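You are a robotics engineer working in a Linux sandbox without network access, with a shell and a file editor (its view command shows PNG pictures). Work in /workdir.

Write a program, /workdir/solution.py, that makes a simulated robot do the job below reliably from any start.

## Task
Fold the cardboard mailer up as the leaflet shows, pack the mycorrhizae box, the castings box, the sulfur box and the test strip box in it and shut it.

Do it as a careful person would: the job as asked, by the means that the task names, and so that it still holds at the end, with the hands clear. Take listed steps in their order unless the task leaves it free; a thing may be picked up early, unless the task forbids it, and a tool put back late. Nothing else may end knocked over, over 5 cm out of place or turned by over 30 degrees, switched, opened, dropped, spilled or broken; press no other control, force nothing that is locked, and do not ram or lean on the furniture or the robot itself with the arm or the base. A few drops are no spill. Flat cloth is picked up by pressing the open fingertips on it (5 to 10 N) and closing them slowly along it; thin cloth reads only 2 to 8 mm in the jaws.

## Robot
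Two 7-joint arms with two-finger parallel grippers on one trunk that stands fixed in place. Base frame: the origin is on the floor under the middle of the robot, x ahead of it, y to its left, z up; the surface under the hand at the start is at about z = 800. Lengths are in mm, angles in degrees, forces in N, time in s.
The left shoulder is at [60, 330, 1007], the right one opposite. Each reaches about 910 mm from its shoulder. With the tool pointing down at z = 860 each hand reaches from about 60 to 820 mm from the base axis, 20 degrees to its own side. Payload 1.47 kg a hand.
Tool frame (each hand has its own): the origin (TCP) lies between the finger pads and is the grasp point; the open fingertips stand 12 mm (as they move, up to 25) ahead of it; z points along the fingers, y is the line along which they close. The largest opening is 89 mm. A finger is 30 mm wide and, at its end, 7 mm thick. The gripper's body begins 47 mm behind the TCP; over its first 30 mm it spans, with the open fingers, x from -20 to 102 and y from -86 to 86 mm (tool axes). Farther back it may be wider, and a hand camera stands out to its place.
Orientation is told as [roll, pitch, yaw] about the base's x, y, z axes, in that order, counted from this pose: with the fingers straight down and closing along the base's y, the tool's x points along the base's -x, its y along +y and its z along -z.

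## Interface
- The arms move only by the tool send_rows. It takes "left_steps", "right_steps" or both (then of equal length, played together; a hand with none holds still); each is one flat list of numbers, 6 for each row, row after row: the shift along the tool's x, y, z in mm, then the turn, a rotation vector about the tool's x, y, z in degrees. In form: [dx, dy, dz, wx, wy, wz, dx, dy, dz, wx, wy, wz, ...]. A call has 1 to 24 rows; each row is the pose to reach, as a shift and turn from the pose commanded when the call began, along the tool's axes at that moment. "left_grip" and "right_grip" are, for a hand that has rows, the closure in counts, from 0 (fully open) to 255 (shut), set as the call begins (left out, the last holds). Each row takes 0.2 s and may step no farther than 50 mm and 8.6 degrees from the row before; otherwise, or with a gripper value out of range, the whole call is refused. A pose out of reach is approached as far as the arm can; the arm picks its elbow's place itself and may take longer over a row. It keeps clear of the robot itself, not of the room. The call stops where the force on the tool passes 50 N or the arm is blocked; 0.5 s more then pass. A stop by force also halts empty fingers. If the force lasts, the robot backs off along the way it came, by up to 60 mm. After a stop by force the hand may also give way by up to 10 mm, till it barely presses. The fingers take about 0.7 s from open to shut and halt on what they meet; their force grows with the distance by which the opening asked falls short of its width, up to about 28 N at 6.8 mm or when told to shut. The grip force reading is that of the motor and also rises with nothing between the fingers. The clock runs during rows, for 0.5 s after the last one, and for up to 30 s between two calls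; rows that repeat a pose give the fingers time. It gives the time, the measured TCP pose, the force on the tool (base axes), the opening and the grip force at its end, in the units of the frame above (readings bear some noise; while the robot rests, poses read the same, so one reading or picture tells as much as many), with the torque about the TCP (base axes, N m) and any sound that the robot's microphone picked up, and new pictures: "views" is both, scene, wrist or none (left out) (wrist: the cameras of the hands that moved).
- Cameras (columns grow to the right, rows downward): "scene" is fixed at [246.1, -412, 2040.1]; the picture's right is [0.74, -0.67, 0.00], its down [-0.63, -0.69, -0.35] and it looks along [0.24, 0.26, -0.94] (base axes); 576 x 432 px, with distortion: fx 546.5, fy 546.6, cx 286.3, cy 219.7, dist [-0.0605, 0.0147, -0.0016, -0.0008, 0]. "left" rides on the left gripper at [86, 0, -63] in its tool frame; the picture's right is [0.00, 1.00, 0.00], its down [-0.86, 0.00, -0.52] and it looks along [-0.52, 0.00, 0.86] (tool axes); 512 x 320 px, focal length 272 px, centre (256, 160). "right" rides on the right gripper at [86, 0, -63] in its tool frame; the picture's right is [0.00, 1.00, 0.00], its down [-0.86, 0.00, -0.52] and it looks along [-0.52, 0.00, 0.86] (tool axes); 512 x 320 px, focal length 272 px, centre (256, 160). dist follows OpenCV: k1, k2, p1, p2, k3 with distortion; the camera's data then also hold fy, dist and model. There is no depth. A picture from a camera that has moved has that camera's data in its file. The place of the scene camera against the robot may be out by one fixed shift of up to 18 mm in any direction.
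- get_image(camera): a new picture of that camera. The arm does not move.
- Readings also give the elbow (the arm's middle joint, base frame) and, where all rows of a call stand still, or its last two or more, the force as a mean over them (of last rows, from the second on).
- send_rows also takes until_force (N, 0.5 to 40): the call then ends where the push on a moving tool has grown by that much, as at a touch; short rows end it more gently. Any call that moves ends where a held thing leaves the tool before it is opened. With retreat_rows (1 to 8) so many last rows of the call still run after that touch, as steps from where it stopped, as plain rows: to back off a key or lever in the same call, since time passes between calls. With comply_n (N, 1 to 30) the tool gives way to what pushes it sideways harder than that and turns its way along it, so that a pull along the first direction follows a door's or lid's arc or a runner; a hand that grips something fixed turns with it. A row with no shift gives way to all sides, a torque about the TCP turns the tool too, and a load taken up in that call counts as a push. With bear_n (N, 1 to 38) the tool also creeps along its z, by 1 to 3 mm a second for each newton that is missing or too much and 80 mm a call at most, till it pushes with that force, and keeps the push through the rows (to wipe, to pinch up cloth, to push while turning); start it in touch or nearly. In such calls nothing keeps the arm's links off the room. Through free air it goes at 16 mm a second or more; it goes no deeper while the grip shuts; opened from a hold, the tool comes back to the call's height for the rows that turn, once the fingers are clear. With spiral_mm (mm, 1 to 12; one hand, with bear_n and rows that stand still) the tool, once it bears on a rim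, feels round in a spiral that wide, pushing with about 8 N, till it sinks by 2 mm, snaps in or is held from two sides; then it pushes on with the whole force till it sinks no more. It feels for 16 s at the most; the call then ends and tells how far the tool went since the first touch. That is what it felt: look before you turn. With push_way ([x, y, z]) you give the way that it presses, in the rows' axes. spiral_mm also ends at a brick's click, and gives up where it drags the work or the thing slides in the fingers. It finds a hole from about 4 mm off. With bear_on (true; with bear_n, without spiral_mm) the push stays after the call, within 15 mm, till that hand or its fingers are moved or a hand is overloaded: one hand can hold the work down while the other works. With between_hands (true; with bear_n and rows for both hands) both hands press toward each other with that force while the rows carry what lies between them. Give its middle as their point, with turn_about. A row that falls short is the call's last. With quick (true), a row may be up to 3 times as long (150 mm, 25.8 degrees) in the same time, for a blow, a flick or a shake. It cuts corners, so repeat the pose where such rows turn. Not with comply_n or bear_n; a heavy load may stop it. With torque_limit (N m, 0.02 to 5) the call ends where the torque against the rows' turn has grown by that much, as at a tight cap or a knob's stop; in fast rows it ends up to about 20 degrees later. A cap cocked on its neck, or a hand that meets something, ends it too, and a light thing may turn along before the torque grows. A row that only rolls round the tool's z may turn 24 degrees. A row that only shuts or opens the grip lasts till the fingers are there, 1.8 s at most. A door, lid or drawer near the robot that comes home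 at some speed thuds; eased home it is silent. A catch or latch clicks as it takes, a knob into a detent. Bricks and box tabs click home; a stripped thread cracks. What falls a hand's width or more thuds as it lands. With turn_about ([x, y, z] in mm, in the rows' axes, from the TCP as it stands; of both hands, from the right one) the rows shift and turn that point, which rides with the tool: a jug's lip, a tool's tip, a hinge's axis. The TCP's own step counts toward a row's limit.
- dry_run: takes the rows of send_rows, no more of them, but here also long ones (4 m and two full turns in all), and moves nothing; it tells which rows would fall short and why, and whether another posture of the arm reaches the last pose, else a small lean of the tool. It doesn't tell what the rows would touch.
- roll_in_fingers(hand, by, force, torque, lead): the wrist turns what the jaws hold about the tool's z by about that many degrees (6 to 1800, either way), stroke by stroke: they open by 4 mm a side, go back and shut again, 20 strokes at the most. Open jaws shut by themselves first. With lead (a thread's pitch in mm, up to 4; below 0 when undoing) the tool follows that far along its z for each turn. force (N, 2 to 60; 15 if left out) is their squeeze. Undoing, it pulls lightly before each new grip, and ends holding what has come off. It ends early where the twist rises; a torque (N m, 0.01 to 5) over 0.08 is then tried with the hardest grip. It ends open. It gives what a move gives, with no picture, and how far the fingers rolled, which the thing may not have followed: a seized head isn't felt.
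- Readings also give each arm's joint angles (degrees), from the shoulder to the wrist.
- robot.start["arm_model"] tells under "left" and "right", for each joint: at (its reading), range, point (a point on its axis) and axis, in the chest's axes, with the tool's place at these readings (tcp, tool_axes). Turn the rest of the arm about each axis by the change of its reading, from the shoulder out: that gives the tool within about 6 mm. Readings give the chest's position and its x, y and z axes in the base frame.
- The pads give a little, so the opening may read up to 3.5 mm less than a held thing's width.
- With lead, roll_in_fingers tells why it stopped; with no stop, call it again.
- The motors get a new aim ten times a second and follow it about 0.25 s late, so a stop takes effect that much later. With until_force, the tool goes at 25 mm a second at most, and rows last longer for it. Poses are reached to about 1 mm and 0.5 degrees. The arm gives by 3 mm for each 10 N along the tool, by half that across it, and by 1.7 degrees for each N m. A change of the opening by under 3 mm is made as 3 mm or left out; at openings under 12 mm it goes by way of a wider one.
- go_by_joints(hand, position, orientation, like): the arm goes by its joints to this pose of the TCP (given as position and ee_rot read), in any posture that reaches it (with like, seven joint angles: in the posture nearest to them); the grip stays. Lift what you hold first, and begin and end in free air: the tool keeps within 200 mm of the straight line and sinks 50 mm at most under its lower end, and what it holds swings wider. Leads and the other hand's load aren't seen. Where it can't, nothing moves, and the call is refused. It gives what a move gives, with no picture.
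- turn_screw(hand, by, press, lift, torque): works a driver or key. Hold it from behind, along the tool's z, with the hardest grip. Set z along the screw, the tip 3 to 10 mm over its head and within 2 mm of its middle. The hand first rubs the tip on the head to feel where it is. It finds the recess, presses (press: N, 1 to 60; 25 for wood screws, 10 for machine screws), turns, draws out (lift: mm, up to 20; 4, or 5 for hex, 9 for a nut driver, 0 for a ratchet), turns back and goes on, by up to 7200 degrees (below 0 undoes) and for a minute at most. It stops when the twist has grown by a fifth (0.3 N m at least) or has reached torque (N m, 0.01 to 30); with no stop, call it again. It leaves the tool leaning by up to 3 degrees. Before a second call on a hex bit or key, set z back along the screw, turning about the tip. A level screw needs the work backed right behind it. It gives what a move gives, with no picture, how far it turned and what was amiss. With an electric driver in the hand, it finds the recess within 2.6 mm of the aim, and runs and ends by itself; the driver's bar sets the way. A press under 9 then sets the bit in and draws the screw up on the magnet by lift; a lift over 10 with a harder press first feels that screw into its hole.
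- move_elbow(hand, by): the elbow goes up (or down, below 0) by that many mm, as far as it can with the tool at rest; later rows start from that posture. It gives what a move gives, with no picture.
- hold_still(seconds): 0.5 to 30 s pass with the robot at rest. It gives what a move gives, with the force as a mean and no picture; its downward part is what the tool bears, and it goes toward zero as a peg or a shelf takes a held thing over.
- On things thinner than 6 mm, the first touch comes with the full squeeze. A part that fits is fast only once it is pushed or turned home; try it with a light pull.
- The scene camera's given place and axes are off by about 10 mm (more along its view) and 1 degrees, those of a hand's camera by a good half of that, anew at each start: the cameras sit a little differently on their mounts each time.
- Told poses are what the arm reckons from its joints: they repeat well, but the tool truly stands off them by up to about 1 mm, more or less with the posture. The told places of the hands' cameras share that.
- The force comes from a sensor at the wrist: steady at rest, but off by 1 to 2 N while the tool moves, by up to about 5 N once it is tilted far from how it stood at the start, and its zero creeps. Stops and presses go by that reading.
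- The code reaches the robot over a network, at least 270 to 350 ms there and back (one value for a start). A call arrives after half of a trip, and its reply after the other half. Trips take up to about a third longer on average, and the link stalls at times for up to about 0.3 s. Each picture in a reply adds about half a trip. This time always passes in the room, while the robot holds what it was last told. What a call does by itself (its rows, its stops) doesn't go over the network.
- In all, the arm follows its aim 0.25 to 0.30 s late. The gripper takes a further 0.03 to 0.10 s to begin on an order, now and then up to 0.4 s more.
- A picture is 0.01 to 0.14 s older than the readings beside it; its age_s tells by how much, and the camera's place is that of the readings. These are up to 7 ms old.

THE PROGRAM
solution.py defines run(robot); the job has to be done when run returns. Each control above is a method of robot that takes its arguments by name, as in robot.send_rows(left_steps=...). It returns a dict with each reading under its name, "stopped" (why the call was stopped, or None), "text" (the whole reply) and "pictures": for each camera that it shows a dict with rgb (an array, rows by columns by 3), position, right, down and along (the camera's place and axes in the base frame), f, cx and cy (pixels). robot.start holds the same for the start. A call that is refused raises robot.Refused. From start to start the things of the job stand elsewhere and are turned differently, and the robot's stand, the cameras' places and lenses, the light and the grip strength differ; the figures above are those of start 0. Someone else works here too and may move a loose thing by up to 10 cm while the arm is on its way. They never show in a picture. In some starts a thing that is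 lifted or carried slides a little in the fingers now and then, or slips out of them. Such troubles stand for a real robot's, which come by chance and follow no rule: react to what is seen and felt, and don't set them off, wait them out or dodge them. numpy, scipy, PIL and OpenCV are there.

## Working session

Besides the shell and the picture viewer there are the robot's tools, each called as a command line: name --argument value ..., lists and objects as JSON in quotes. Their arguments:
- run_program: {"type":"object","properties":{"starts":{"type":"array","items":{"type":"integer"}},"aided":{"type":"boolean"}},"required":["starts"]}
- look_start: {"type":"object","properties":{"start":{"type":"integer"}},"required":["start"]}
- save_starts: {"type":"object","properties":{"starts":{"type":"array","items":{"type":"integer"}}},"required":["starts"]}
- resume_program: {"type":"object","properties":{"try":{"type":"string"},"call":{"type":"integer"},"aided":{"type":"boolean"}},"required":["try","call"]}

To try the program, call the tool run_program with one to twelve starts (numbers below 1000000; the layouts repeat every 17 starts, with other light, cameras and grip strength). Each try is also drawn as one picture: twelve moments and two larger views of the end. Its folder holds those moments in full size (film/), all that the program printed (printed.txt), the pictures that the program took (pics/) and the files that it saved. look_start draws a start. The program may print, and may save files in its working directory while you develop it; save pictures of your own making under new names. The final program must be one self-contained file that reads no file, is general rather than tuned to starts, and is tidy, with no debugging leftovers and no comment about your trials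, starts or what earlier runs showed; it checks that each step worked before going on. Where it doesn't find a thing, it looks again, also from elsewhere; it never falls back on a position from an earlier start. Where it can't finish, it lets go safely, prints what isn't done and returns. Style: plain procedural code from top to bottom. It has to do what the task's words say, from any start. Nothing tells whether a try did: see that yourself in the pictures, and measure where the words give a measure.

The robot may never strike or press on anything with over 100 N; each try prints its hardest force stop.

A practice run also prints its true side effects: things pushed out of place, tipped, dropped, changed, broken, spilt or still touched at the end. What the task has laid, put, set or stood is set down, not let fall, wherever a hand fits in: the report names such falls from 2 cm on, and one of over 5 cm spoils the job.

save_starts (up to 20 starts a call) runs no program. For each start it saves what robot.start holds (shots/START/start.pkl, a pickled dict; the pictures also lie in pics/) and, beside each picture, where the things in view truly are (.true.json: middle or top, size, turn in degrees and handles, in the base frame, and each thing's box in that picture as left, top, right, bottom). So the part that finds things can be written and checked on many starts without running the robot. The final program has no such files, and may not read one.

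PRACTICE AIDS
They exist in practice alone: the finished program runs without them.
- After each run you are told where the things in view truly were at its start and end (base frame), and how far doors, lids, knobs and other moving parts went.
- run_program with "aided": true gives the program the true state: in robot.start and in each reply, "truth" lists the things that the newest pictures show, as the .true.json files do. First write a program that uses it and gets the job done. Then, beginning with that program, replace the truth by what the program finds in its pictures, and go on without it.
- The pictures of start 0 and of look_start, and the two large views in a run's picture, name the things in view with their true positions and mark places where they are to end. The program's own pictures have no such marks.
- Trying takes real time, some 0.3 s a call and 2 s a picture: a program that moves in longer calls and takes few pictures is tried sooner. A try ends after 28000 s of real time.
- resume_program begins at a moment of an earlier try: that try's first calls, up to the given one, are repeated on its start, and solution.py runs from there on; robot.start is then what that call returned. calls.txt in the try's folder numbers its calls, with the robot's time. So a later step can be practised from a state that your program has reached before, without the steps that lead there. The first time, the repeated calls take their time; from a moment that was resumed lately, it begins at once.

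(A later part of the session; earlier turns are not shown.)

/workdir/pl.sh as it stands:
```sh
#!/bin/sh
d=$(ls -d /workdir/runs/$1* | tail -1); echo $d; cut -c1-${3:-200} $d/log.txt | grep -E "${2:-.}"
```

run_program --starts '[1,7,16]' --aided true

```text
start 1: the program ran to its end; ended at 501 s after 185 calls; force stops 1, the hardest at 50 N; side effects: kit box left front ear is still touched; kit box left back ear is still touched; kit box right side is still touched; kit box right roll is still touched; kit box right inner is still touched; picture: runs/064_start1/film.png
truly, at the start (base frame, mm): cardboard mailer middle [483.0, 23.0, 801.0], turned -92.0 degrees; mycorrhizae box middle [392.0, 236.0, 810.0], turned -5.0 degrees; cardboard mailer inside top [487.0, 23.0, 803.0], turned -92.0 degrees; castings box middle [505.0, 274.0, 810.0], turned -9.0 degrees; sulfur box middle [423.0, -293.0, 810.0], turned 5.0 degrees; test strip box middle [541.0, -293.0, 810.0], turned -26.0 degrees; cardboard mailer left front ear middle [410.0, 133.0, 801.0], turned to -0.0 degrees (shut 90.0, open 0.0); cardboard mailer left inner wall middle [490.0, 197.0, 801.0], turned to -0.0 degrees (shut 90.0, open 0.0); cardboard mailer left wall top middle [488.0, 168.0, 801.0], turned to -0.0 degrees (shut 90.0, open 0.0); cardboard mailer left outer wall middle [487.0, 138.0, 801.0], turned to -0.0 degrees (shut 90.0, open 0.0); cardboard mailer right front ear middle [402.0, -81.0, 801.0], turned to -0.0 degrees (shut 90.0, open 0.0); cardboard mailer right wall top middle [477.0, -122.0, 801.0], turned to -0.0 degrees (shut 90.0, open 0.0); cardboard mailer right inner wall middle [476.0, -151.0, 801.0], turned to -0.0 degrees (shut 90.0, open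 0.0); cardboard mailer right outer wall middle [478.0, -92.0, 801.0], turned to -0.0 degrees (shut 90.0, open 0.0); cardboard mailer left back ear middle [564.0, 127.0, 801.0], turned to 0.0 degrees (shut 90.0, open 0.0); cardboard mailer front wall middle [405.0, 26.0, 801.0], turned to 0.0 degrees (shut 90.0, open 0.0)
truly, at the end (base frame, mm): cardboard mailer middle [466.0, -16.0, 802.0], turned -86.0 degrees; mycorrhizae box middle [392.0, 236.0, 810.0], turned -5.0 degrees; cardboard mailer inside top [470.0, -16.0, 803.0], turned -86.0 degrees; castings box middle [505.0, 274.0, 810.0], turned -9.0 degrees; sulfur box middle [423.0, -293.0, 810.0], turned 5.0 degrees; test strip box middle [541.0, -293.0, 810.0], turned -26.0 degrees; cardboard mailer right inner wall middle [471.0, -98.0, 828.0], turned to 85.7 degrees (shut 90.0, open 0.0); cardboard mailer right outer wall middle [472.0, -105.0, 828.0], turned to 89.6 degrees (shut 90.0, open 0.0); cardboard mailer right back ear middle [500.0, -99.0, 826.0], turned to 89.5 degrees (shut 90.0, open 0.0); cardboard mailer right wall top middle [471.0, -101.0, 854.0], turned to 94.8 degrees (shut 90.0, open 0.0); cardboard mailer left front ear middle [431.0, 66.0, 826.0], turned to 90.1 degrees (shut 90.0, open 0.0); cardboard mailer left back ear middle [488.0, 70.0, 826.0], turned to 90.1 degrees (shut 90.0, open 0.0); cardboard mailer right front ear middle [443.0, -103.0, 826.0], turned to 89.5 degrees (shut 90.0, open 0.0); cardboard mailer left outer wall middle [457.0, 98.0, 802.0], turned to 0.8 degrees (shut 90.0, open 0.0); cardboard mailer left wall top middle [455.0, 128.0, 802.0], turned to 0.0 degrees (shut 90.0, open 0.0); cardboard mailer right lid wing middle [522.0, -109.0, 905.0], turned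 to -1.1 degrees (shut 90.0, open 0.0)
truly, parts that move: cardboard mailer left front ear turns from 90 (shut) to 0 (open) degrees: -0 at the start, -1.2 to 146 on the way, 90.1 at the end; cardboard mailer left inner wall turns from 90 (shut) to 0 (open) degrees: -0 at the start, -0 to -0 on the way, 0 at the end; cardboard mailer left wall top turns from 90 (shut) to 0 (open) degrees: -0 at the start, -0 to -0 on the way, 0 at the end; cardboard mailer left outer wall turns from 90 (shut) to 0 (open) degrees: -0 at the start, -0 to 2.5 on the way, 0.8 at the end; cardboard mailer right front ear turns from 90 (shut) to 0 (open) degrees: -0 at the start, -1.2 to 152.6 on the way, 89.5 at the end; cardboard mailer right wall top turns from 90 (shut) to 0 (open) degrees: -0 at the start, -0.4 to 95 on the way, 94.8 at the end; cardboard mailer right inner wall turns from 90 (shut) to 0 (open) degrees: -0 at the start, -0 to 109.1 on the way, 85.7 at the end; cardboard mailer right outer wall turns from 90 (shut) to 0 (open) degrees: -0 at the start, -0.1 to 93.2 on the way, 89.6 at the end

start 7: the program ran to its end; ended at 509 s after 187 calls; force stops 1, the hardest at 60 N; side effects: kit box left front ear is still touched; kit box left back ear is still touched; kit box right roll is still touched; picture: runs/064_start7/film.png
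truly, at the start (base frame, mm): cardboard mailer middle [553.0, -55.0, 801.0], turned -68.0 degrees; mycorrhizae box middle [443.0, 189.0, 810.0], turned 3.0 degrees; cardboard mailer inside top [557.0, -54.0, 803.0], turned -68.0 degrees; castings box middle [597.0, 222.0, 810.0], turned -16.0 degrees; sulfur box middle [443.0, -320.0, 810.0], turned -12.0 degrees; test strip box middle [586.0, -352.0, 810.0], turned 20.0 degrees; cardboard mailer front wall middle [481.0, -84.0, 801.0], turned to 0.0 degrees (shut 90.0, open 0.0); cardboard mailer right front ear middle [522.0, -183.0, 801.0], turned to -0.0 degrees (shut 90.0, open 0.0); cardboard mailer left inner wall middle [488.0, 106.0, 801.0], turned to -0.0 degrees (shut 90.0, open 0.0); cardboard mailer left front ear middle [442.0, 15.0, 801.0], turned to -0.0 degrees (shut 90.0, open 0.0); cardboard mailer left wall top middle [499.0, 79.0, 801.0], turned to -0.0 degrees (shut 90.0, open 0.0); cardboard mailer left outer wall middle [510.0, 51.0, 801.0], turned to -0.0 degrees (shut 90.0, open 0.0); cardboard mailer right outer wall middle [596.0, -162.0, 801.0], turned to -0.0 degrees (shut 90.0, open 0.0); cardboard mailer right wall top middle [607.0, -190.0, 801.0], turned to -0.0 degrees (shut 90.0, open 0.0); cardboard mailer right inner wall middle [618.0, -217.0, 801.0], turned to -0.0 degrees (shut 90.0, open 0.0); cardboard mailer left back ear middle [584.0, 73.0, 801.0], turned to 0.0 degrees (shut 90.0, open 0.0)
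truly, at the end (base frame, mm): cardboard mailer middle [511.0, -60.0, 801.0], turned -85.0 degrees; mycorrhizae box middle [443.0, 189.0, 810.0], turned 3.0 degrees; cardboard mailer inside top [515.0, -60.0, 803.0], turned -85.0 degrees; castings box middle [597.0, 222.0, 810.0], turned -16.0 degrees; sulfur box middle [443.0, -320.0, 810.0], turned -12.0 degrees; test strip box middle [586.0, -352.0, 810.0], turned 20.0 degrees; cardboard mailer right inner wall middle [518.0, -140.0, 831.0], turned to 105.0 degrees (shut 90.0, open 0.0); cardboard mailer right outer wall middle [519.0, -148.0, 828.0], turned to 89.5 degrees (shut 90.0, open 0.0); cardboard mailer right back ear middle [547.0, -142.0, 826.0], turned to 89.5 degrees (shut 90.0, open 0.0); cardboard mailer right wall top middle [518.0, -145.0, 856.0], turned to 70.6 degrees (shut 90.0, open 0.0); cardboard mailer left front ear middle [476.0, 22.0, 826.0], turned to 90.0 degrees (shut 90.0, open 0.0); cardboard mailer left back ear middle [532.0, 27.0, 826.0], turned to 90.1 degrees (shut 90.0, open 0.0); cardboard mailer right front ear middle [490.0, -147.0, 826.0], turned to 89.5 degrees (shut 90.0, open 0.0); cardboard mailer left outer wall middle [501.0, 55.0, 802.0], turned to 1.0 degrees (shut 90.0, open 0.0); cardboard mailer left wall top middle [499.0, 84.0, 802.0], turned to 0.0 degrees (shut 90.0, open 0.0); cardboard mailer right lid wing middle [569.0, -151.0, 905.0], turned to -1.1 degrees (shut 90.0, open 0.0)
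truly, parts that move: cardboard mailer front wall turns from 90 (shut) to 0 (open) degrees: 0 at the start, 0 to 136.2 on the way, 92.3 at the end; cardboard mailer right front ear turns from 90 (shut) to 0 (open) degrees: -0 at the start, -3.3 to 150.5 on the way, 89.5 at the end; cardboard mailer left inner wall turns from 90 (shut) to 0 (open) degrees: -0 at the start, -0 to -0 on the way, -0 at the end; cardboard mailer left front ear turns from 90 (shut) to 0 (open) degrees: -0 at the start, -3.3 to 150.4 on the way, 90 at the end; cardboard mailer left wall top turns from 90 (shut) to 0 (open) degrees: -0 at the start, -0 to -0 on the way, 0 at the end; cardboard mailer left outer wall turns from 90 (shut) to 0 (open) degrees: -0 at the start, -0 to 2.5 on the way, 1 at the end; cardboard mailer right outer wall turns from 90 (shut) to 0 (open) degrees: -0 at the start, -0.1 to 92.7 on the way, 89.5 at the end; cardboard mailer right wall top turns from 90 (shut) to 0 (open) degrees: -0 at the start, -0.3 to 88.8 on the way, 70.6 at the end

start 16: the program ran to its end; ended at 111 s after 46 calls; force stops 1, the hardest at 50 N; side effects: kit box is still touched; kit box front is still touched; picture: runs/064_start16/film.png
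truly, at the start (base frame, mm): cardboard mailer middle [599.0, 92.0, 801.0], turned -98.0 degrees; mycorrhizae box middle [499.0, 375.0, 810.0], turned -4.0 degrees; cardboard mailer inside top [603.0, 92.0, 803.0], turned -98.0 degrees; castings box middle [602.0, 370.0, 810.0], turned -6.0 degrees; sulfur box middle [502.0, -175.0, 810.0], turned -21.0 degrees; test strip box middle [611.0, -209.0, 810.0], turned 14.0 degrees; cardboard mailer right front ear middle [507.0, -3.0, 801.0], turned to -0.0 degrees (shut 90.0, open 0.0); cardboard mailer right inner wall middle [574.0, -80.0, 801.0], turned to -0.0 degrees (shut 90.0, open 0.0); cardboard mailer right wall top middle [578.0, -51.0, 801.0], turned to -0.0 degrees (shut 90.0, open 0.0); cardboard mailer right outer wall middle [582.0, -22.0, 801.0], turned to -0.0 degrees (shut 90.0, open 0.0); cardboard mailer front wall middle [522.0, 103.0, 801.0], turned to 0.0 degrees (shut 90.0, open 0.0); cardboard mailer left front ear middle [538.0, 209.0, 801.0], turned to -0.0 degrees (shut 90.0, open 0.0); cardboard mailer right back ear middle [659.0, -25.0, 801.0], turned to 0.0 degrees (shut 90.0, open 0.0); cardboard mailer left wall top middle [620.0, 236.0, 801.0], turned to -0.0 degrees (shut 90.0, open 0.0); cardboard mailer left outer wall middle [615.0, 206.0, 801.0], turned to -0.0 degrees (shut 90.0, open 0.0); cardboard mailer left inner wall middle [624.0, 264.0, 801.0], turned to -0.0 degrees (shut 90.0, open 0.0)
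truly, at the end (base frame, mm): cardboard mailer middle [527.0, 94.0, 802.0], turned -90.0 degrees; mycorrhizae box middle [499.0, 375.0, 810.0], turned -4.0 degrees; cardboard mailer inside top [531.0, 94.0, 803.0], turned -90.0 degrees; castings box middle [602.0, 370.0, 810.0], turned -6.0 degrees; sulfur box middle [502.0, -175.0, 810.0], turned -21.0 degrees; test strip box middle [611.0, -209.0, 810.0], turned 14.0 degrees; cardboard mailer front wall middle [468.0, 93.0, 827.0], turned to 74.7 degrees (shut 90.0, open 0.0); cardboard mailer back wall middle [603.0, 94.0, 812.0], turned to 23.3 degrees (shut 90.0, open 0.0); cardboard mailer right front ear middle [469.0, -14.0, 826.0], turned to 0.0 degrees (shut 90.0, open 0.0); cardboard mailer right outer wall middle [527.0, -21.0, 802.0], turned to 0.6 degrees (shut 90.0, open 0.0); cardboard mailer left outer wall middle [526.0, 209.0, 802.0], turned to 0.5 degrees (shut 90.0, open 0.0); cardboard mailer left front ear middle [468.0, 200.0, 826.0], turned to -0.0 degrees (shut 90.0, open 0.0); cardboard mailer right back ear middle [602.0, -13.0, 811.0], turned to 0.0 degrees (shut 90.0, open 0.0); cardboard mailer left back ear middle [601.0, 201.0, 811.0], turned to 0.0 degrees (shut 90.0, open 0.0); cardboard mailer lid middle [673.0, 94.0, 842.0], turned to 0.1 degrees (shut 90.0, open 0.0); cardboard mailer right wall top middle [528.0, -51.0, 802.0], turned to 0.0 degrees (shut 90.0, open 0.0)
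truly, parts that move: cardboard mailer right front ear turns from 90 (shut) to 0 (open) degrees: -0 at the start, -0 to -0 on the way, 0 at the end; cardboard mailer right inner wall turns from 90 (shut) to 0 (open) degrees: -0 at the start, -0 to -0 on the way, 0 at the end; cardboard mailer right wall top turns from 90 (shut) to 0 (open) degrees: -0 at the start, -0 to -0 on the way, 0 at the end; cardboard mailer right outer wall turns from 90 (shut) to 0 (open) degrees: -0 at the start, -0 to 2 on the way, 0.6 at the end; cardboard mailer front wall turns from 90 (shut) to 0 (open) degrees: 0 at the start, 0 to 76.1 on the way, 74.7 at the end; cardboard mailer left front ear turns from 90 (shut) to 0 (open) degrees: -0 at the start, -0 to -0 on the way, -0 at the end; cardboard mailer right back ear turns from 90 (shut) to 0 (open) degrees: 0 at the start, 0 to 0 on the way, 0 at the end; cardboard mailer left wall top turns from 90 (shut) to 0 (open) degrees: -0 at the start, -0 to -0 on the way, 0 at the end
```

```bash
cd /workdir; for r in 064 065 066; do ./pl.sh $r 'SEEN|SURVEY|HELP|Error|END|REFUSED|click'; done
```

```text
/workdir/runs/064_start7
   SURVEY err (-0.6,-1.0,-0.1) [[-7.6, -0.5, -5.2, -0.3, -0.2, 0.5, 0.2, -0.0], [1.9, 0.3, 7.2, -0.5, -0.0, -0.5, -0.2, 0.0]]
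   SEEN True 0.96 err (-0.1,-1.1,-0.1) 
   SEEN True 0.96 err (-0.2,-0.4,-0.1) 
   SEEN True 0.90 err (-0.7,-0.3,0.0) F=80/81 B=26/26
   SEEN True 0.87 err (-0.8,-0.5,0.0) F=81/81 B=26/26
   SEEN True 0.95 err (-0.6,-1.2,0.3) F=80/81 B=82/83 LID=2/1
   SEEN True 0.95 err (-0.3,-0.5,0.4) F=82/81 B=82/83 LID=2/1
   SEEN True 0.90 err (-0.5,-0.3,0.5) lfe=83/88 lbe=83/84
   SEEN True 0.95 err (-0.8,-0.7,0.4) lfe=83/88 lbe=84/84
   SEEN True 0.92 err (0.5,-0.1,-0.4) rfe=84/88 rbe=83/84
   SEEN True 0.94 err (-0.9,-0.5,0) rfe=84/88 rbe=84/84
   SEEN True 0.91 err (0,-3.4,0.1) rbe=84/100 rw=56/93 rrim=-3/13 rlin=25/54
   HELPED
   SEEN True 0.96 err (-0.9,-0.8,0.5) rw=50/93 rrim=17/13 rlin=14/27
    raise RuntimeError('a move was stopped: ' + stopped)
RuntimeError: a move was stopped: stopped in row 3 (right hand): the force on the tool passed its limit at 60 N (the readings are from after the stop); the commanded pose is now the measured one
END F=92 B=92 LID=1 TUCK=0 lfe=90 rfe=90 lbe=90 rbe=90 lwg=1 rwg=-1 lw=1 rw=90 lrim=0 rrim=71 llin=-0 rlin=105 {'myco': '(-50,257,10,0.0)', 'cast': '(106,277,10,0.0)', 'sulf': '(-90,-251,10,0.0)', 'te

ls: cannot access '/workdir/runs/065*': No such file or directory
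cut: /log.txt: No such file or directory
ls: cannot access '/workdir/runs/066*': No such file or directory
cut: /log.txt: No such file or directory
```

```bash
cd /workdir && cat mk.sh && cat pl.sh && wc -l src/*.py && cat src/a_head.py src/b_motion.py
```

```text
#!/bin/sh
# no argument: the final program; else with the practice layer and the given extra lines
cd /workdir; cat src/a_head.py src/b_motion.py src/c_sight.py src/d_steps.py > solution.py
if [ $# -gt 0 ]; then cat dev/dbg.py dev/m9b.py >> solution.py; printf '\n%s\n' "$@" >> solution.py; fi
python3 -m py_compile solution.py
#!/bin/sh
d=$(ls -d /workdir/runs/$1* | tail -1); echo $d; cut -c1-${3:-200} $d/log.txt | grep -E "${2:-.}"
   57 src/a_head.py
  210 src/b_motion.py
  224 src/c_sight.py
  455 src/d_steps.py
  946 total
"""Folds the cardboard mailer, packs the four boxes in it and shuts it.

Places on the mailer are given as (u, v, z): u from the middle of its floor toward the lid, v to
the left, z up from the table. A side s is 1 for the left hand and -1 for the right one.
"""
import re

import cv2
import numpy as np
from scipy.optimize import least_squares
from scipy.spatial.transform import Rotation

HAND = {1: 'left', -1: 'right'}
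DOWN = np.diag([-1.0, 1.0, -1.0])
TABLE = 800.0

# Jaw opening, the grip counts that give it, and how far the fingertips then stand ahead of the TCP.
OPENINGS = [0, 7.7, 19.2, 37.2, 54.4, 72.4, 89.2]
COUNTS = [255, 230, 200, 150, 100, 50, 0]
REACHES = [25, 25.4, 25.9, 25.0, 22.6, 18.3, 11.5]

# The flat blank. Each panel: the panel it hangs on, a point and the direction of its crease, its outline.
PANELS = {
    'floor': (None, (0, 0), (0, 1), [(-51.6, -88.3), (51.5, -88.3), (51.5, 88.3), (-51.6, 88.3)]),
    'front': ('floor', (-51.6, 0), (0, 1), [(-51.6, -85), (-104.7, -85), (-104.7, 85), (-51.6, 85)]),
    'back': ('floor', (51.5, 0), (0, -1), [(51.5, -85), (104.6, -85), (104.6, 85), (51.5, 85)]),
    'lid': ('back', (104.6, 0), (0, -1), [(104.6, -77), (203.8, -77), (203.8, 77), (104.6, 77)]),
    'tuck': ('lid', (203.8, 0), (0, -1), [(203.8, -72), (235, -71.5), (244.5, -66), (250, -55),
                                         (250, 55), (244.5, 66), (235, 71.5), (203.8, 72)]),
}
EAR = [(53.5, 85), (53.5, 127), (57, 131.5), (87.3, 131.5), (101.5, 102), (101.5, 85)]
for part, parent, crease, outline in (
        ('front ear', 'front', 85, [(-u, v) for u, v in EAR]),
        ('back ear', 'back', 85, EAR),
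        ('wing', 'lid', 77, [(105.5, 77), (108, 85.5), (116, 96.7), (130, 109), (148, 119.7), (181, 119.7), (197, 77)]),
        ('wall', 'floor', 88.3, [(-52.7, 88.3), (-52.7, 141.3), (52.7, 141.3), (52.7, 88.3)]),
        ('rim', '{} wall', 141.3, [(-48.8, 141.3), (-48.8, 148), (48.8, 148), (48.8, 141.3)]),
        ('lining', '{} rim', 148, [(-48.8, 148), (-45.2, 198.4), (45.2, 198.4), (48.8, 148)])):
    for sign, word in HAND.items():
        PANELS[f'{word} {part}'] = (parent.format(word), (0, sign * crease), (sign, 0),
                                    [(u, sign * v) for u, v in outline])

# Each box's colour in the plane of log(R/G) and log(G/B): its direction in degrees, the strength at which
# it begins, and a gain that evens out the four.
BOXES = {'mycorrhizae box': (233, 0.05, 2.2), 'castings box': (143, 0.03, 1.6),
         'sulfur box': (85, 0.4, 0.9), 'test strip box': (9, 0.1, 0.9)}
BOX_SIZE = np.array([62.0, 38.0, 20.0])

# What is known of the room: the mailer's place, each crease's angle and the box in sight; and of each hand, how its
# camera is shifted (0 to 2) and turned (3 to 5) on its mount and how it stands off its readings (6 and 7).
KNOWN = dict.fromkeys(['x', 'y', 'yaw', *PANELS], 0.0)
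KNOWN.update({(word, k): 0.0 for word in HAND.values() for k in range(8)})
PLACES = {}    # where each box was last seen
AIM = {}       # the pose that each hand was last sent to
LAST = {}      # the newest readings


# ---------------------------------------------------------------- poses

def turn(*vector):
    """Rotation matrix of a rotation vector in degrees."""
    return cv2.Rodrigues(np.radians(np.array(vector, float)))[0]


def sincos(angle):
    return np.sin(np.radians(angle)), np.cos(np.radians(angle))


def reach(width):
    return float(np.interp(width, OPENINGS, REACHES))


def measured(s):
    """The hand's pose, as (position, axes) in the base frame, at the last reading."""
    position = np.array(LAST[HAND[s] + '_position']) + [KNOWN[HAND[s], 6], KNOWN[HAND[s], 7], 0]
    return position, Rotation.from_euler('xyz', LAST[HAND[s] + '_ee_rot'], degrees=True).as_matrix() @ DOWN


def opening(s):
    return LAST[HAND[s] + '_width']


def force_on(s):
    return np.array(LAST[HAND[s] + '_force'])


def to_base(pose):
    heading = turn(0, 0, KNOWN['yaw'])
    return heading @ pose[0] + [KNOWN['x'], KNOWN['y'], TABLE], heading @ pose[1]


def to_mailer(point):
    return (np.array(point) - [KNOWN['x'], KNOWN['y'], TABLE]) @ turn(0, 0, KNOWN['yaw'])


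def present(s):
    """The hand's pose in the mailer's frame."""
    position, axes = measured(s)
    return to_mailer(position), turn(0, 0, -KNOWN['yaw']) @ axes


def tip(u, v, z, yaw=0, lean_u=0, lean_v=0, point=(0, 0, 25)):
    """The pose that puts a point of the tool at (u, v, z), with the wrist leaning toward +u and +v."""
    slope = np.tan(np.radians([-lean_v, lean_u, 0]))
    size = max(np.linalg.norm(slope), 1e-9)
    axes = turn(*slope / size * np.degrees(np.arctan(size))) @ turn(0, 0, yaw) @ DOWN
    return np.array([u, v, z]) - axes @ point, axes


def shifted(pose, u, v, z):
    return pose[0] + [u, v, z], pose[1]


def turned(pose, centre, *vector):
    return centre + turn(*vector) @ (pose[0] - centre), turn(*vector) @ pose[1]


def onto(pose, point, normal, width=0):
    """Shifts a pose along a plane's normal till the foremost corner of the fingertips lies in that plane."""
    normal = np.array(normal)
    corners = [(x, y * (width / 2 + 7), reach(width)) for x in (-15, 15) for y in (-1, 1)]
    return pose[0] - normal * np.min((pose[0] + corners @ pose[1].T - point) @ normal), pose[1]


def sunk(s, pose, depth):
    """The aim that presses straight down at a pose: the arm gives more readily away from its shoulder."""
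    toward = (to_mailer([60, s * 330, TABLE]) - pose[0]) * [1, 1, 0]
    return pose[0] + depth * (0.42 * toward / np.linalg.norm(toward) - [0, 0, 1]), pose[1]


def standby(s, yaw=0):
    return tip(-50, s * 210, 170, yaw)


# ---------------------------------------------------------------- motion

def rows_between(start, end, step, twist):
    vector = np.degrees(Rotation.from_matrix(start[1].T @ end[1]).as_rotvec())
    count = int(np.ceil(max(np.linalg.norm(end[0] - start[0]) / step, np.linalg.norm(vector) / twist, 0.5) - 0.001))
    return [(start[0] + (end[0] - start[0]) * k / count, start[1] @ turn(*vector * k / count)) for k in range(1, count + 1)]


def move(robot, ways, width=None, step=40, twist=8):
    """Leads each hand through its poses, the jaws going to the width first. Returns what was heard."""
    ways, heard = {s: [to_base(pose) for pose in way] for s, way in ways.items()}, ''
    for _ in range(60):
        rows = {s: [row for pair in zip([AIM[s]] + way, way) for row in rows_between(*pair, step, twist)]
                for s, way in ways.items()}
        count, order = max(map(len, rows.values())), {}
        for s, (position, axes) in AIM.items():
            if s in rows:
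                rows[s] += rows[s][-1:] * (count - len(rows[s]))
                order[HAND[s] + '_steps'] = [
                    round(float(number), 3) for row in rows[s][:24]
                    for number in (*(row[0] - position) @ axes, *Rotation.from_matrix(axes.T @ row[1]).as_rotvec(degrees=True))]
                if width is not None:
                    order[HAND[s] + '_grip'] = int(round(np.interp(width, OPENINGS, COUNTS)))
        LAST.update(robot.send_rows(**order))
        heard += ' '.join(re.findall('heard: (.*)', LAST['text']))
        done, stopped = min(count, 24), LAST['stopped']
        for s in rows:
            # The aim is taken from the reading unless the hand is being pushed off it.
            aim, force = rows[s][done - 1], np.linalg.norm(force_on(s))
            pushed = force > 4 and np.linalg.norm(aim[0] - measured(s)[0]) < 3 + force
            AIM[s] = aim if pushed and not stopped else measured(s)
        if stopped:
            if 'held thing left' not in stopped:
                raise RuntimeError('a move was stopped: ' + stopped)
            row = re.search(r'row (\d+)', stopped)
            done = int(row.group(1)) - 1 if row else 0
        if done == count:
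            return heard
        ways = {s: rows[s][done:] for s in rows}
    raise RuntimeError('a move did not come to its end')


def go(robot, s, way, width=None, **pace):
    return move(robot, {s: way}, width, **pace)


def wait(robot, seconds):
    LAST.update(robot.hold_still(seconds=seconds))


def arm_points(robot, s, joints):
    """The tool's position and axes and the joints' places at these joint angles, in the base frame."""
    model = robot.start['arm_model'][HAND[s]]
    axes, origin, points = np.array(robot.start['chest axes']).T, np.array(robot.start['chest position']), []
    for axis, point, angle in zip(np.array(model['axis']), np.array(model['point']), joints - model['at']):
        points.append(axes @ point + origin)
        axes = axes @ turn(*axis * angle)
        origin = points[-1] - axes @ point
    return axes @ model['tcp'] + origin, axes @ np.array(model['tool_axes']).T, points


def posture(robot, s, position, axes, slanted):
    """Joint angles for a pose, with the elbow out to its own side, clear of the other arm."""
    now, elbow_out = np.array(LAST[HAND[s] + '_joint angles']), 140 if slanted else 110
    bearing = np.degrees(np.arctan2(330 - s * position[1], position[0] - 60))
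    roll = (bearing + s * Rotation.from_matrix(axes @ DOWN).as_euler('xyz', degrees=True)[2] + 25) % 360 - 195
    low, high = np.array([[-165, -110, -165, 3, -165, -90, -168], [165, 112, 165, 175, 165, 172, 168]])

    def misfit(joints, guess):
        tool, tool_axes, points = arm_points(robot, s, joints)
        outward = np.cross([0, 0, s], points[4] - points[0])
        elbow = (points[3] - points[0]) @ outward / np.linalg.norm(outward)
        return np.r_[tool - position, 200 * cv2.Rodrigues(tool_axes.T @ axes)[0].ravel(),
                     0.03 * (elbow - elbow_out), 0.003 * (joints - guess)]

    choices = []
    for shoulder in ([bearing - 70, 30, 70], [bearing + 60, -25, -60]):
        guess = np.clip(shoulder + ([135, -105, 40, 110] if slanted else [115, -20, 75, roll]), low + 1, high - 1)
        found = least_squares(misfit, guess, bounds=(low, high), args=(guess,))
        strain = np.abs(found.x - now)[:3].sum() + 4 * max(0, np.abs(found.x[[0, 2]]).max() - 125)
        choices.append((100 * np.linalg.norm(found.fun[:7]) + strain, found.x.tolist()))
    return min(choices)[1]


def swing(robot, s, pose, slanted=False):
    """Goes through free air to a pose, in a good posture."""
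    position, axes = to_base(pose)
    try:
        LAST.update(robot.go_by_joints(
            hand=HAND[s], position=position.tolist(), like=posture(robot, s, position, axes, slanted),
            orientation=Rotation.from_matrix(axes @ DOWN).as_euler('xyz', degrees=True).tolist()))
        AIM[s] = measured(s)
    except robot.Refused:
        go(robot, s, [standby(s, s * 135), pose])


def lift(robot, s, distance=130):
    """Draws the hand back along its fingers."""
    position, axes = present(s)
    go(robot, s, [(position - axes[:, 2] * back, axes) for back in (0, 15, distance)], step=30)


def bear_down(robot, s, pose):
    """Presses down at a pose with about 20 N."""
    for depth in (15, 20, 25):
        go(robot, s, [pose, sunk(s, pose, depth)][depth > 15:], step=5)
        if force_on(s)[2] > 15:
            return
    raise RuntimeError('the hand finds nothing to press on')


def catch_edge(robot, s, beside, against):
    """Sets a fingertip on the table beside an edge of the card and pushes it hard against that edge."""
    for _ in range(3):
        go(robot, s, [shifted(beside, 0, 0, 8)])
        free = force_on(s)
        for depth in (0.5, 1.5, 2.5, 3.5, 5):
            go(robot, s, [shifted(beside, 0, 0, -depth)], step=3)
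            if force_on(s)[2] - free[2] > 1.5:
                break
        go(robot, s, [shifted(against, 0, 0, 0.5 - depth)], step=3)
        if np.linalg.norm((force_on(s) - free)[:2]) > 5:
            return
        go(robot, s, [shifted(against, 0, 0, 8)])
    raise RuntimeError("the fingertip gets no hold on the card's edge")


def hold(robot, s, u, v, yaw, lean_u, lean_v, width, above=15):
    """Holds the card down on the table with the fingertips."""
    pose = tip(u, v, above, yaw, lean_u, lean_v, (0, 0, reach(width)))
    go(robot, s, [pose], width, step=25)
    bear_down(robot, s, onto(pose, (0, 0, 2), (0, 0, 1), width))
```

```bash
cd /workdir && cat src/c_sight.py
```

```text
# ---------------------------------------------------------------- sight

def mailer_solids(known):
    """The corners of each panel, as a slab 3 mm thick, in the base frame."""
    placed = {None: (turn(0, 0, known['yaw']), np.array([known['x'], known['y'], TABLE]))}
    solids = {}
    for name, (parent, point, axis, outline) in PANELS.items():
        axes, origin = placed[parent]
        bent, point = turn(axis[0] * known[name], axis[1] * known[name], 0), np.array([*point, 1.5])
        axes, origin = placed[name] = axes @ bent, origin + axes @ (point - bent @ point)
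        solids[name] = np.array([(u, v, z) for z in (0, 3) for u, v in outline]) @ axes.T + origin
    return solids


def box_solids(known):
    """The corners of the box that is being looked for."""
    corners = np.array([(x, y, z) for x in (-0.5, 0.5) for y in (-0.5, 0.5) for z in (-0.5, 0.5)]) * BOX_SIZE
    axes = turn(0, 0, known['box yaw']) @ turn(known['box roll'], 0, 0)
    return {'box': corners @ axes.T + [known['box x'], known['box y'], known['box z']]}


def hand_solids(looking):
    """Generous hulls round the fingers, and round the body of the hand that is not looking."""
    solids = []
    for s in HAND:
        (position, axes), half = measured(s), opening(s) / 2
        tip = reach(opening(s)) + 2
        hulls = [[(x, side * y, z) for x in (-19, 19) for y, z in ((half - 3, tip), (half + 11, tip), (half - 3, -47), (half + 42, -47))]
                 for side in (1, -1)]
        if s != looking:
            hulls.append([(x, y, z) for x in (-45, 45) for y in (-60, 60) for z in (-45, -260)])
            hulls.append([(x, y, z) for x in (0, 115) for y in (-30, 30) for z in (-45, -110)])
        solids += [np.array(hull) @ axes.T + position for hull in hulls]
    return solids


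def project(view, points, known=KNOWN):
    error = [known[view['hand'], k] for k in range(8)]
    seen = ((points - view['position'] - [*error[6:], 0]) @ view['axes'] - error[:3]) @ turn(*error[3:6])
    return view['f'] * seen[..., :2] / np.maximum(seen[..., 2:], 5) + view['centre']


def paint(shape, outlines):
    mask = np.zeros(shape, np.uint8)
    for outline in outlines:
        cv2.fillConvexPoly(mask, cv2.convexHull(np.round(np.clip(outline, -2e3, 2e3) * 16).astype(np.int32)), 1, shift=4)
    return mask


def sample(image, places, outside=0):
    return cv2.remap(image, places.astype(np.float32), None, cv2.INTER_LINEAR, borderValue=outside)


def read_picture(s, picture):
    """A hand camera's picture as log colours against the table's, with the camera's place and what the hands leave free."""
    smooth = cv2.GaussianBlur(picture['rgb'].astype(np.float32), (0, 0), 0.7)
    colour = np.log(smooth + 4)
    unclipped = colour[smooth.max(2) < 245]
    colour -= np.median(unclipped[unclipped[:, 2] >= np.percentile(unclipped[:, 2], 85)], axis=0)
    view = {'hand': HAND[s], 'colour': colour, 'position': np.array(picture['position']), 'f': picture['f'],
            'axes': np.array([picture['right'], picture['down'], picture['along']]).T,
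            'centre': np.array([picture['cx'], picture['cy']]) - 0.5}
    view['free'] = 1 - paint(colour.shape[:2], [project(view, solid) for solid in hand_solids(s)])
    return view


def card_tint(colour):
    return colour[..., 0] - colour[..., 2]


def box_tint(name):
    direction, floor, gain = BOXES[name]
    sine, cosine = sincos(direction)

    def tint(colour):
        red, blue = colour[..., 0] - colour[..., 1], colour[..., 1] - colour[..., 2]
        return np.float32(np.maximum(gain * (red * cosine + blue * sine - 0.8 * abs(blue * cosine - red * sine) - floor), 0))
    return tint


def search(view, model, tint, prefix, level, radius, yaws):
    """Puts a thing where, within the radius of its present place, its outline best encloses its tint.
    Returns the share of the outline's inside that has the tint, less the share of the surroundings."""
    centre, cell, eye = np.array([KNOWN[prefix + 'x'], KNOWN[prefix + 'y']]), 2.5, view['position']
    shapes = []
    for yaw in yaws:
        solids = model({**KNOWN, prefix + 'yaw': yaw}).values()
        shapes.append([((eye + (solid - eye) * (level - eye[2]) / np.minimum(solid[:, 2:] - eye[2], -60))[:, :2] - centre) / cell
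                       for solid in solids])
    half, margin = int(max(np.abs(np.vstack(shape)).max() for shape in shapes)) + 7, int(radius / cell)
    steps = np.arange(-half - margin, half + margin + 1) * cell
    plane = np.stack(np.broadcast_arrays(centre[0] + steps, centre[1] + steps[:, None], level), axis=-1)
    strength = np.clip(tint(view['colour']) * 5 - 0.6, 0, 1) * view['free']
    top, best = sample(np.float32(strength), project(view, plane)), (-1, 0, 0, 0)
    for yaw, shape in zip(yaws, shapes):
        inside = paint((2 * half + 1,) * 2, [outline + half for outline in shape])
        ring = cv2.dilate(inside, np.ones((13, 13))) - inside
        _, score, _, place = cv2.minMaxLoc(cv2.matchTemplate(top, np.float32(inside / inside.sum() - ring / ring.sum()), cv2.TM_CCORR))
        best = max(best, (score, *(centre + (np.array(place) - margin) * cell), yaw))
    KNOWN.update(zip((prefix + 'x', prefix + 'y', prefix + 'yaw'), best[1:]))
    return best[0]


def outline_points(view, solids):
    """Points on the solids' common outline: their place, outward normal, and the two corners they lie between."""
    corners = [project(view, solid).astype(np.float32) for solid in solids.values()]
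    covered = paint(view['free'].shape, corners)
    found, first = [], 0
    for pixels in corners:
        hull = cv2.convexHull(pixels, returnPoints=False).ravel()
        for i, j in zip(hull, np.roll(hull, -1)):
            edge = pixels[j] - pixels[i]
            length = np.linalg.norm(edge)
            for at in np.arange(2.5, min(length, 1500) - 2, 3):
                found.append([*(pixels[i] + edge * at / length), edge[1] / length, -edge[0] / length, first + i, first + j])
        first += len(pixels)
    found = np.array(found).reshape(-1, 6)
    across = found[:, None, :2] + found[:, None, 2:4] * np.array([-3, 2, 4])[:, None]
    return found[sample(view['free'], across).all(1) & ~sample(covered, across[:, 1:]).any(1)]


def find_edges(tint, points, span):
    """How far out along each normal the tint falls to the table's; NaN where it does not within the span."""
    offsets = np.arange(-span - 2, span + 2.1, 0.5)
    profile = sample(tint, points[:, None, :2] + points[:, None, 2:4] * offsets[:, None], np.nan)
    inside, outside = (profile[:, :-8] + profile[:, 2:-6]) / 2, (profile[:, 6:-2] + profile[:, 8:]) / 2
    fall = np.nan_to_num(inside - outside)
    score = fall * ((outside < 0.25) & (inside > 0.2)) / (1 + (offsets[4:-4] / span) ** 2 / 2)
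    rows, best = np.arange(len(points)), np.clip(score.argmax(1), 1, fall.shape[1] - 2)
    before, peak, after = (fall[rows, best + k] for k in (-1, 0, 1))
    between = np.clip((after - before) / np.maximum(2 * (2 * peak - before - after), 1e-6), -1, 1)
    return np.where(score[rows, best] > 0.12, offsets[4:-4][best] + between / 2, np.nan)


def fit(views, model, tint, loose, spans=(14, 8, 4, 3)):
    """Moves the loose entries of KNOWN (name: how far it may well be off) till the model's outline lies on the
    edges in the views. Returns the share of the outline that was found there."""
    names, spread = list(loose), np.array(list(loose.values()), float)
    start = np.array([KNOWN[name] for name in names])
    tints = [tint(view['colour']) for view in views]
    change = np.zeros(len(names))

    def misfit(change, matches):
        known = {**KNOWN, **dict(zip(names, start + change * spread))}
        corners, parts = np.vstack(list(model(known).values())), []
        for view, (places, first, second) in zip(views, matches):
            pixels = project(view, corners, known)
            edge, arm = pixels[second] - pixels[first], places - pixels[first]
            parts.append((edge[:, 0] * arm[:, 1] - edge[:, 1] * arm[:, 0]) / np.linalg.norm(edge, axis=1))
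        return np.concatenate(parts)

    for span in spans:
        matches, expected = [], 0
        for view, image in zip(views, tints):
            points = outline_points(view, model(KNOWN))
            expected += len(points)
            offset = find_edges(image, points, span) if len(points) else np.zeros(0)
            points, offset = points[np.isfinite(offset)], offset[np.isfinite(offset)]
            matches.append((points[:, :2] + points[:, 2:4] * offset[:, None], *points[:, 4:].T.astype(int)))
        errors = misfit(change, matches)
        slopes = np.array([misfit(change + step, matches) - errors for step in 0.01 * np.eye(len(names))]).T / 0.01
        step = np.zeros(len(names))
        for scale in np.geomspace(span, span / 5, 8):
            weights = 0.3 / (1 + ((errors + slopes @ step) / scale) ** 2)
            step = -np.linalg.solve(slopes.T * weights @ slopes + np.eye(len(names)), slopes.T * weights @ errors + change)
        change += step
        KNOWN.update(zip(names, start + change * spread))
    return np.sum(np.abs(errors + slopes @ step) < 1.5) / max(expected, 20)


def take_view(robot, s):
    LAST.update(robot.get_image(camera=HAND[s]))
    return read_picture(s, LAST['pictures'][HAND[s]])


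def scan_creases(view, names):
    """Sets each of these creases to the angle at which the model best covers the card in the view."""
    gain = (np.clip(card_tint(view['colour']) * 5 - 0.6, 0, 1) - 0.5) * view['free']
    for name in names:
        scores = {}
        for angle in [KNOWN[name], *range(-8, 130, 6)]:
            outlines = [project(view, solid) for solid in mailer_solids({**KNOWN, name: angle}).values()]
            scores[angle] = np.sum(gain * paint(gain.shape, outlines)) - 1.5 * abs(angle - KNOWN[name])
        KNOWN[name] = max(scores, key=scores.get)


def locate(view, creases):
    """Finds the mailer's place and these creases' angles in a view. If it is not near where it was, looks farther."""
    before = dict(KNOWN)
    for farther in (False, True):
        if farther:
            search(view, mailer_solids, card_tint, '', TABLE, 140, KNOWN['yaw'] + np.arange(-32, 33, 4))
        loose = {'x': 8, 'y': 8, 'yaw': 4, **{name: 1.5 for name in PANELS if KNOWN[name]}}
        fit([view], mailer_solids, card_tint, {'x': 8, 'y': 8, 'yaw': 4}, (12, 6))
        scan_creases(view, creases)
        if fit([view], mailer_solids, card_tint, {**loose, **dict.fromkeys(creases, 8)}, (8, 5, 3, 3)) > 0.6:
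            return True
        KNOWN.update(before)
    return False


def look(robot, s, expected, from_side=False):
    """Looks at the mailer, from a second place too if need be, and measures the creases that have been worked."""
    KNOWN.update(expected)
    for aside in (from_side, not from_side):
        swing(robot, s, standby(s, s * 270 * aside))
        go(robot, s, [tip(0, s * 175, 185, s * 270, 0, s * 15) if aside else tip(-50, s * 160, 170, 0, 0, s * 22)], 89)
        found = locate(take_view(robot, s), expected)
        go(robot, s, [standby(s, s * 270 * aside)])
        if found:
            return
    raise RuntimeError('the mailer is not to be seen')


def find_box(view, name, near, radius):
    """Looks for a box within a radius of a place and notes where it lies."""
    KNOWN.update({'box x': near[0], 'box y': near[1], 'box z': TABLE + 10, 'box roll': 0})
    if search(view, box_solids, box_tint(name), 'box ', TABLE + 10, radius, range(-90, 90, 10)) < 0.08:
        return 0
    share = fit([view], box_solids, box_tint(name), {'box x': 10, 'box y': 10, 'box yaw': 15}, (8, 5, 3, 3))
    PLACES[name] = np.array([KNOWN['box x'], KNOWN['box y'], KNOWN['box yaw']])
    return share
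```

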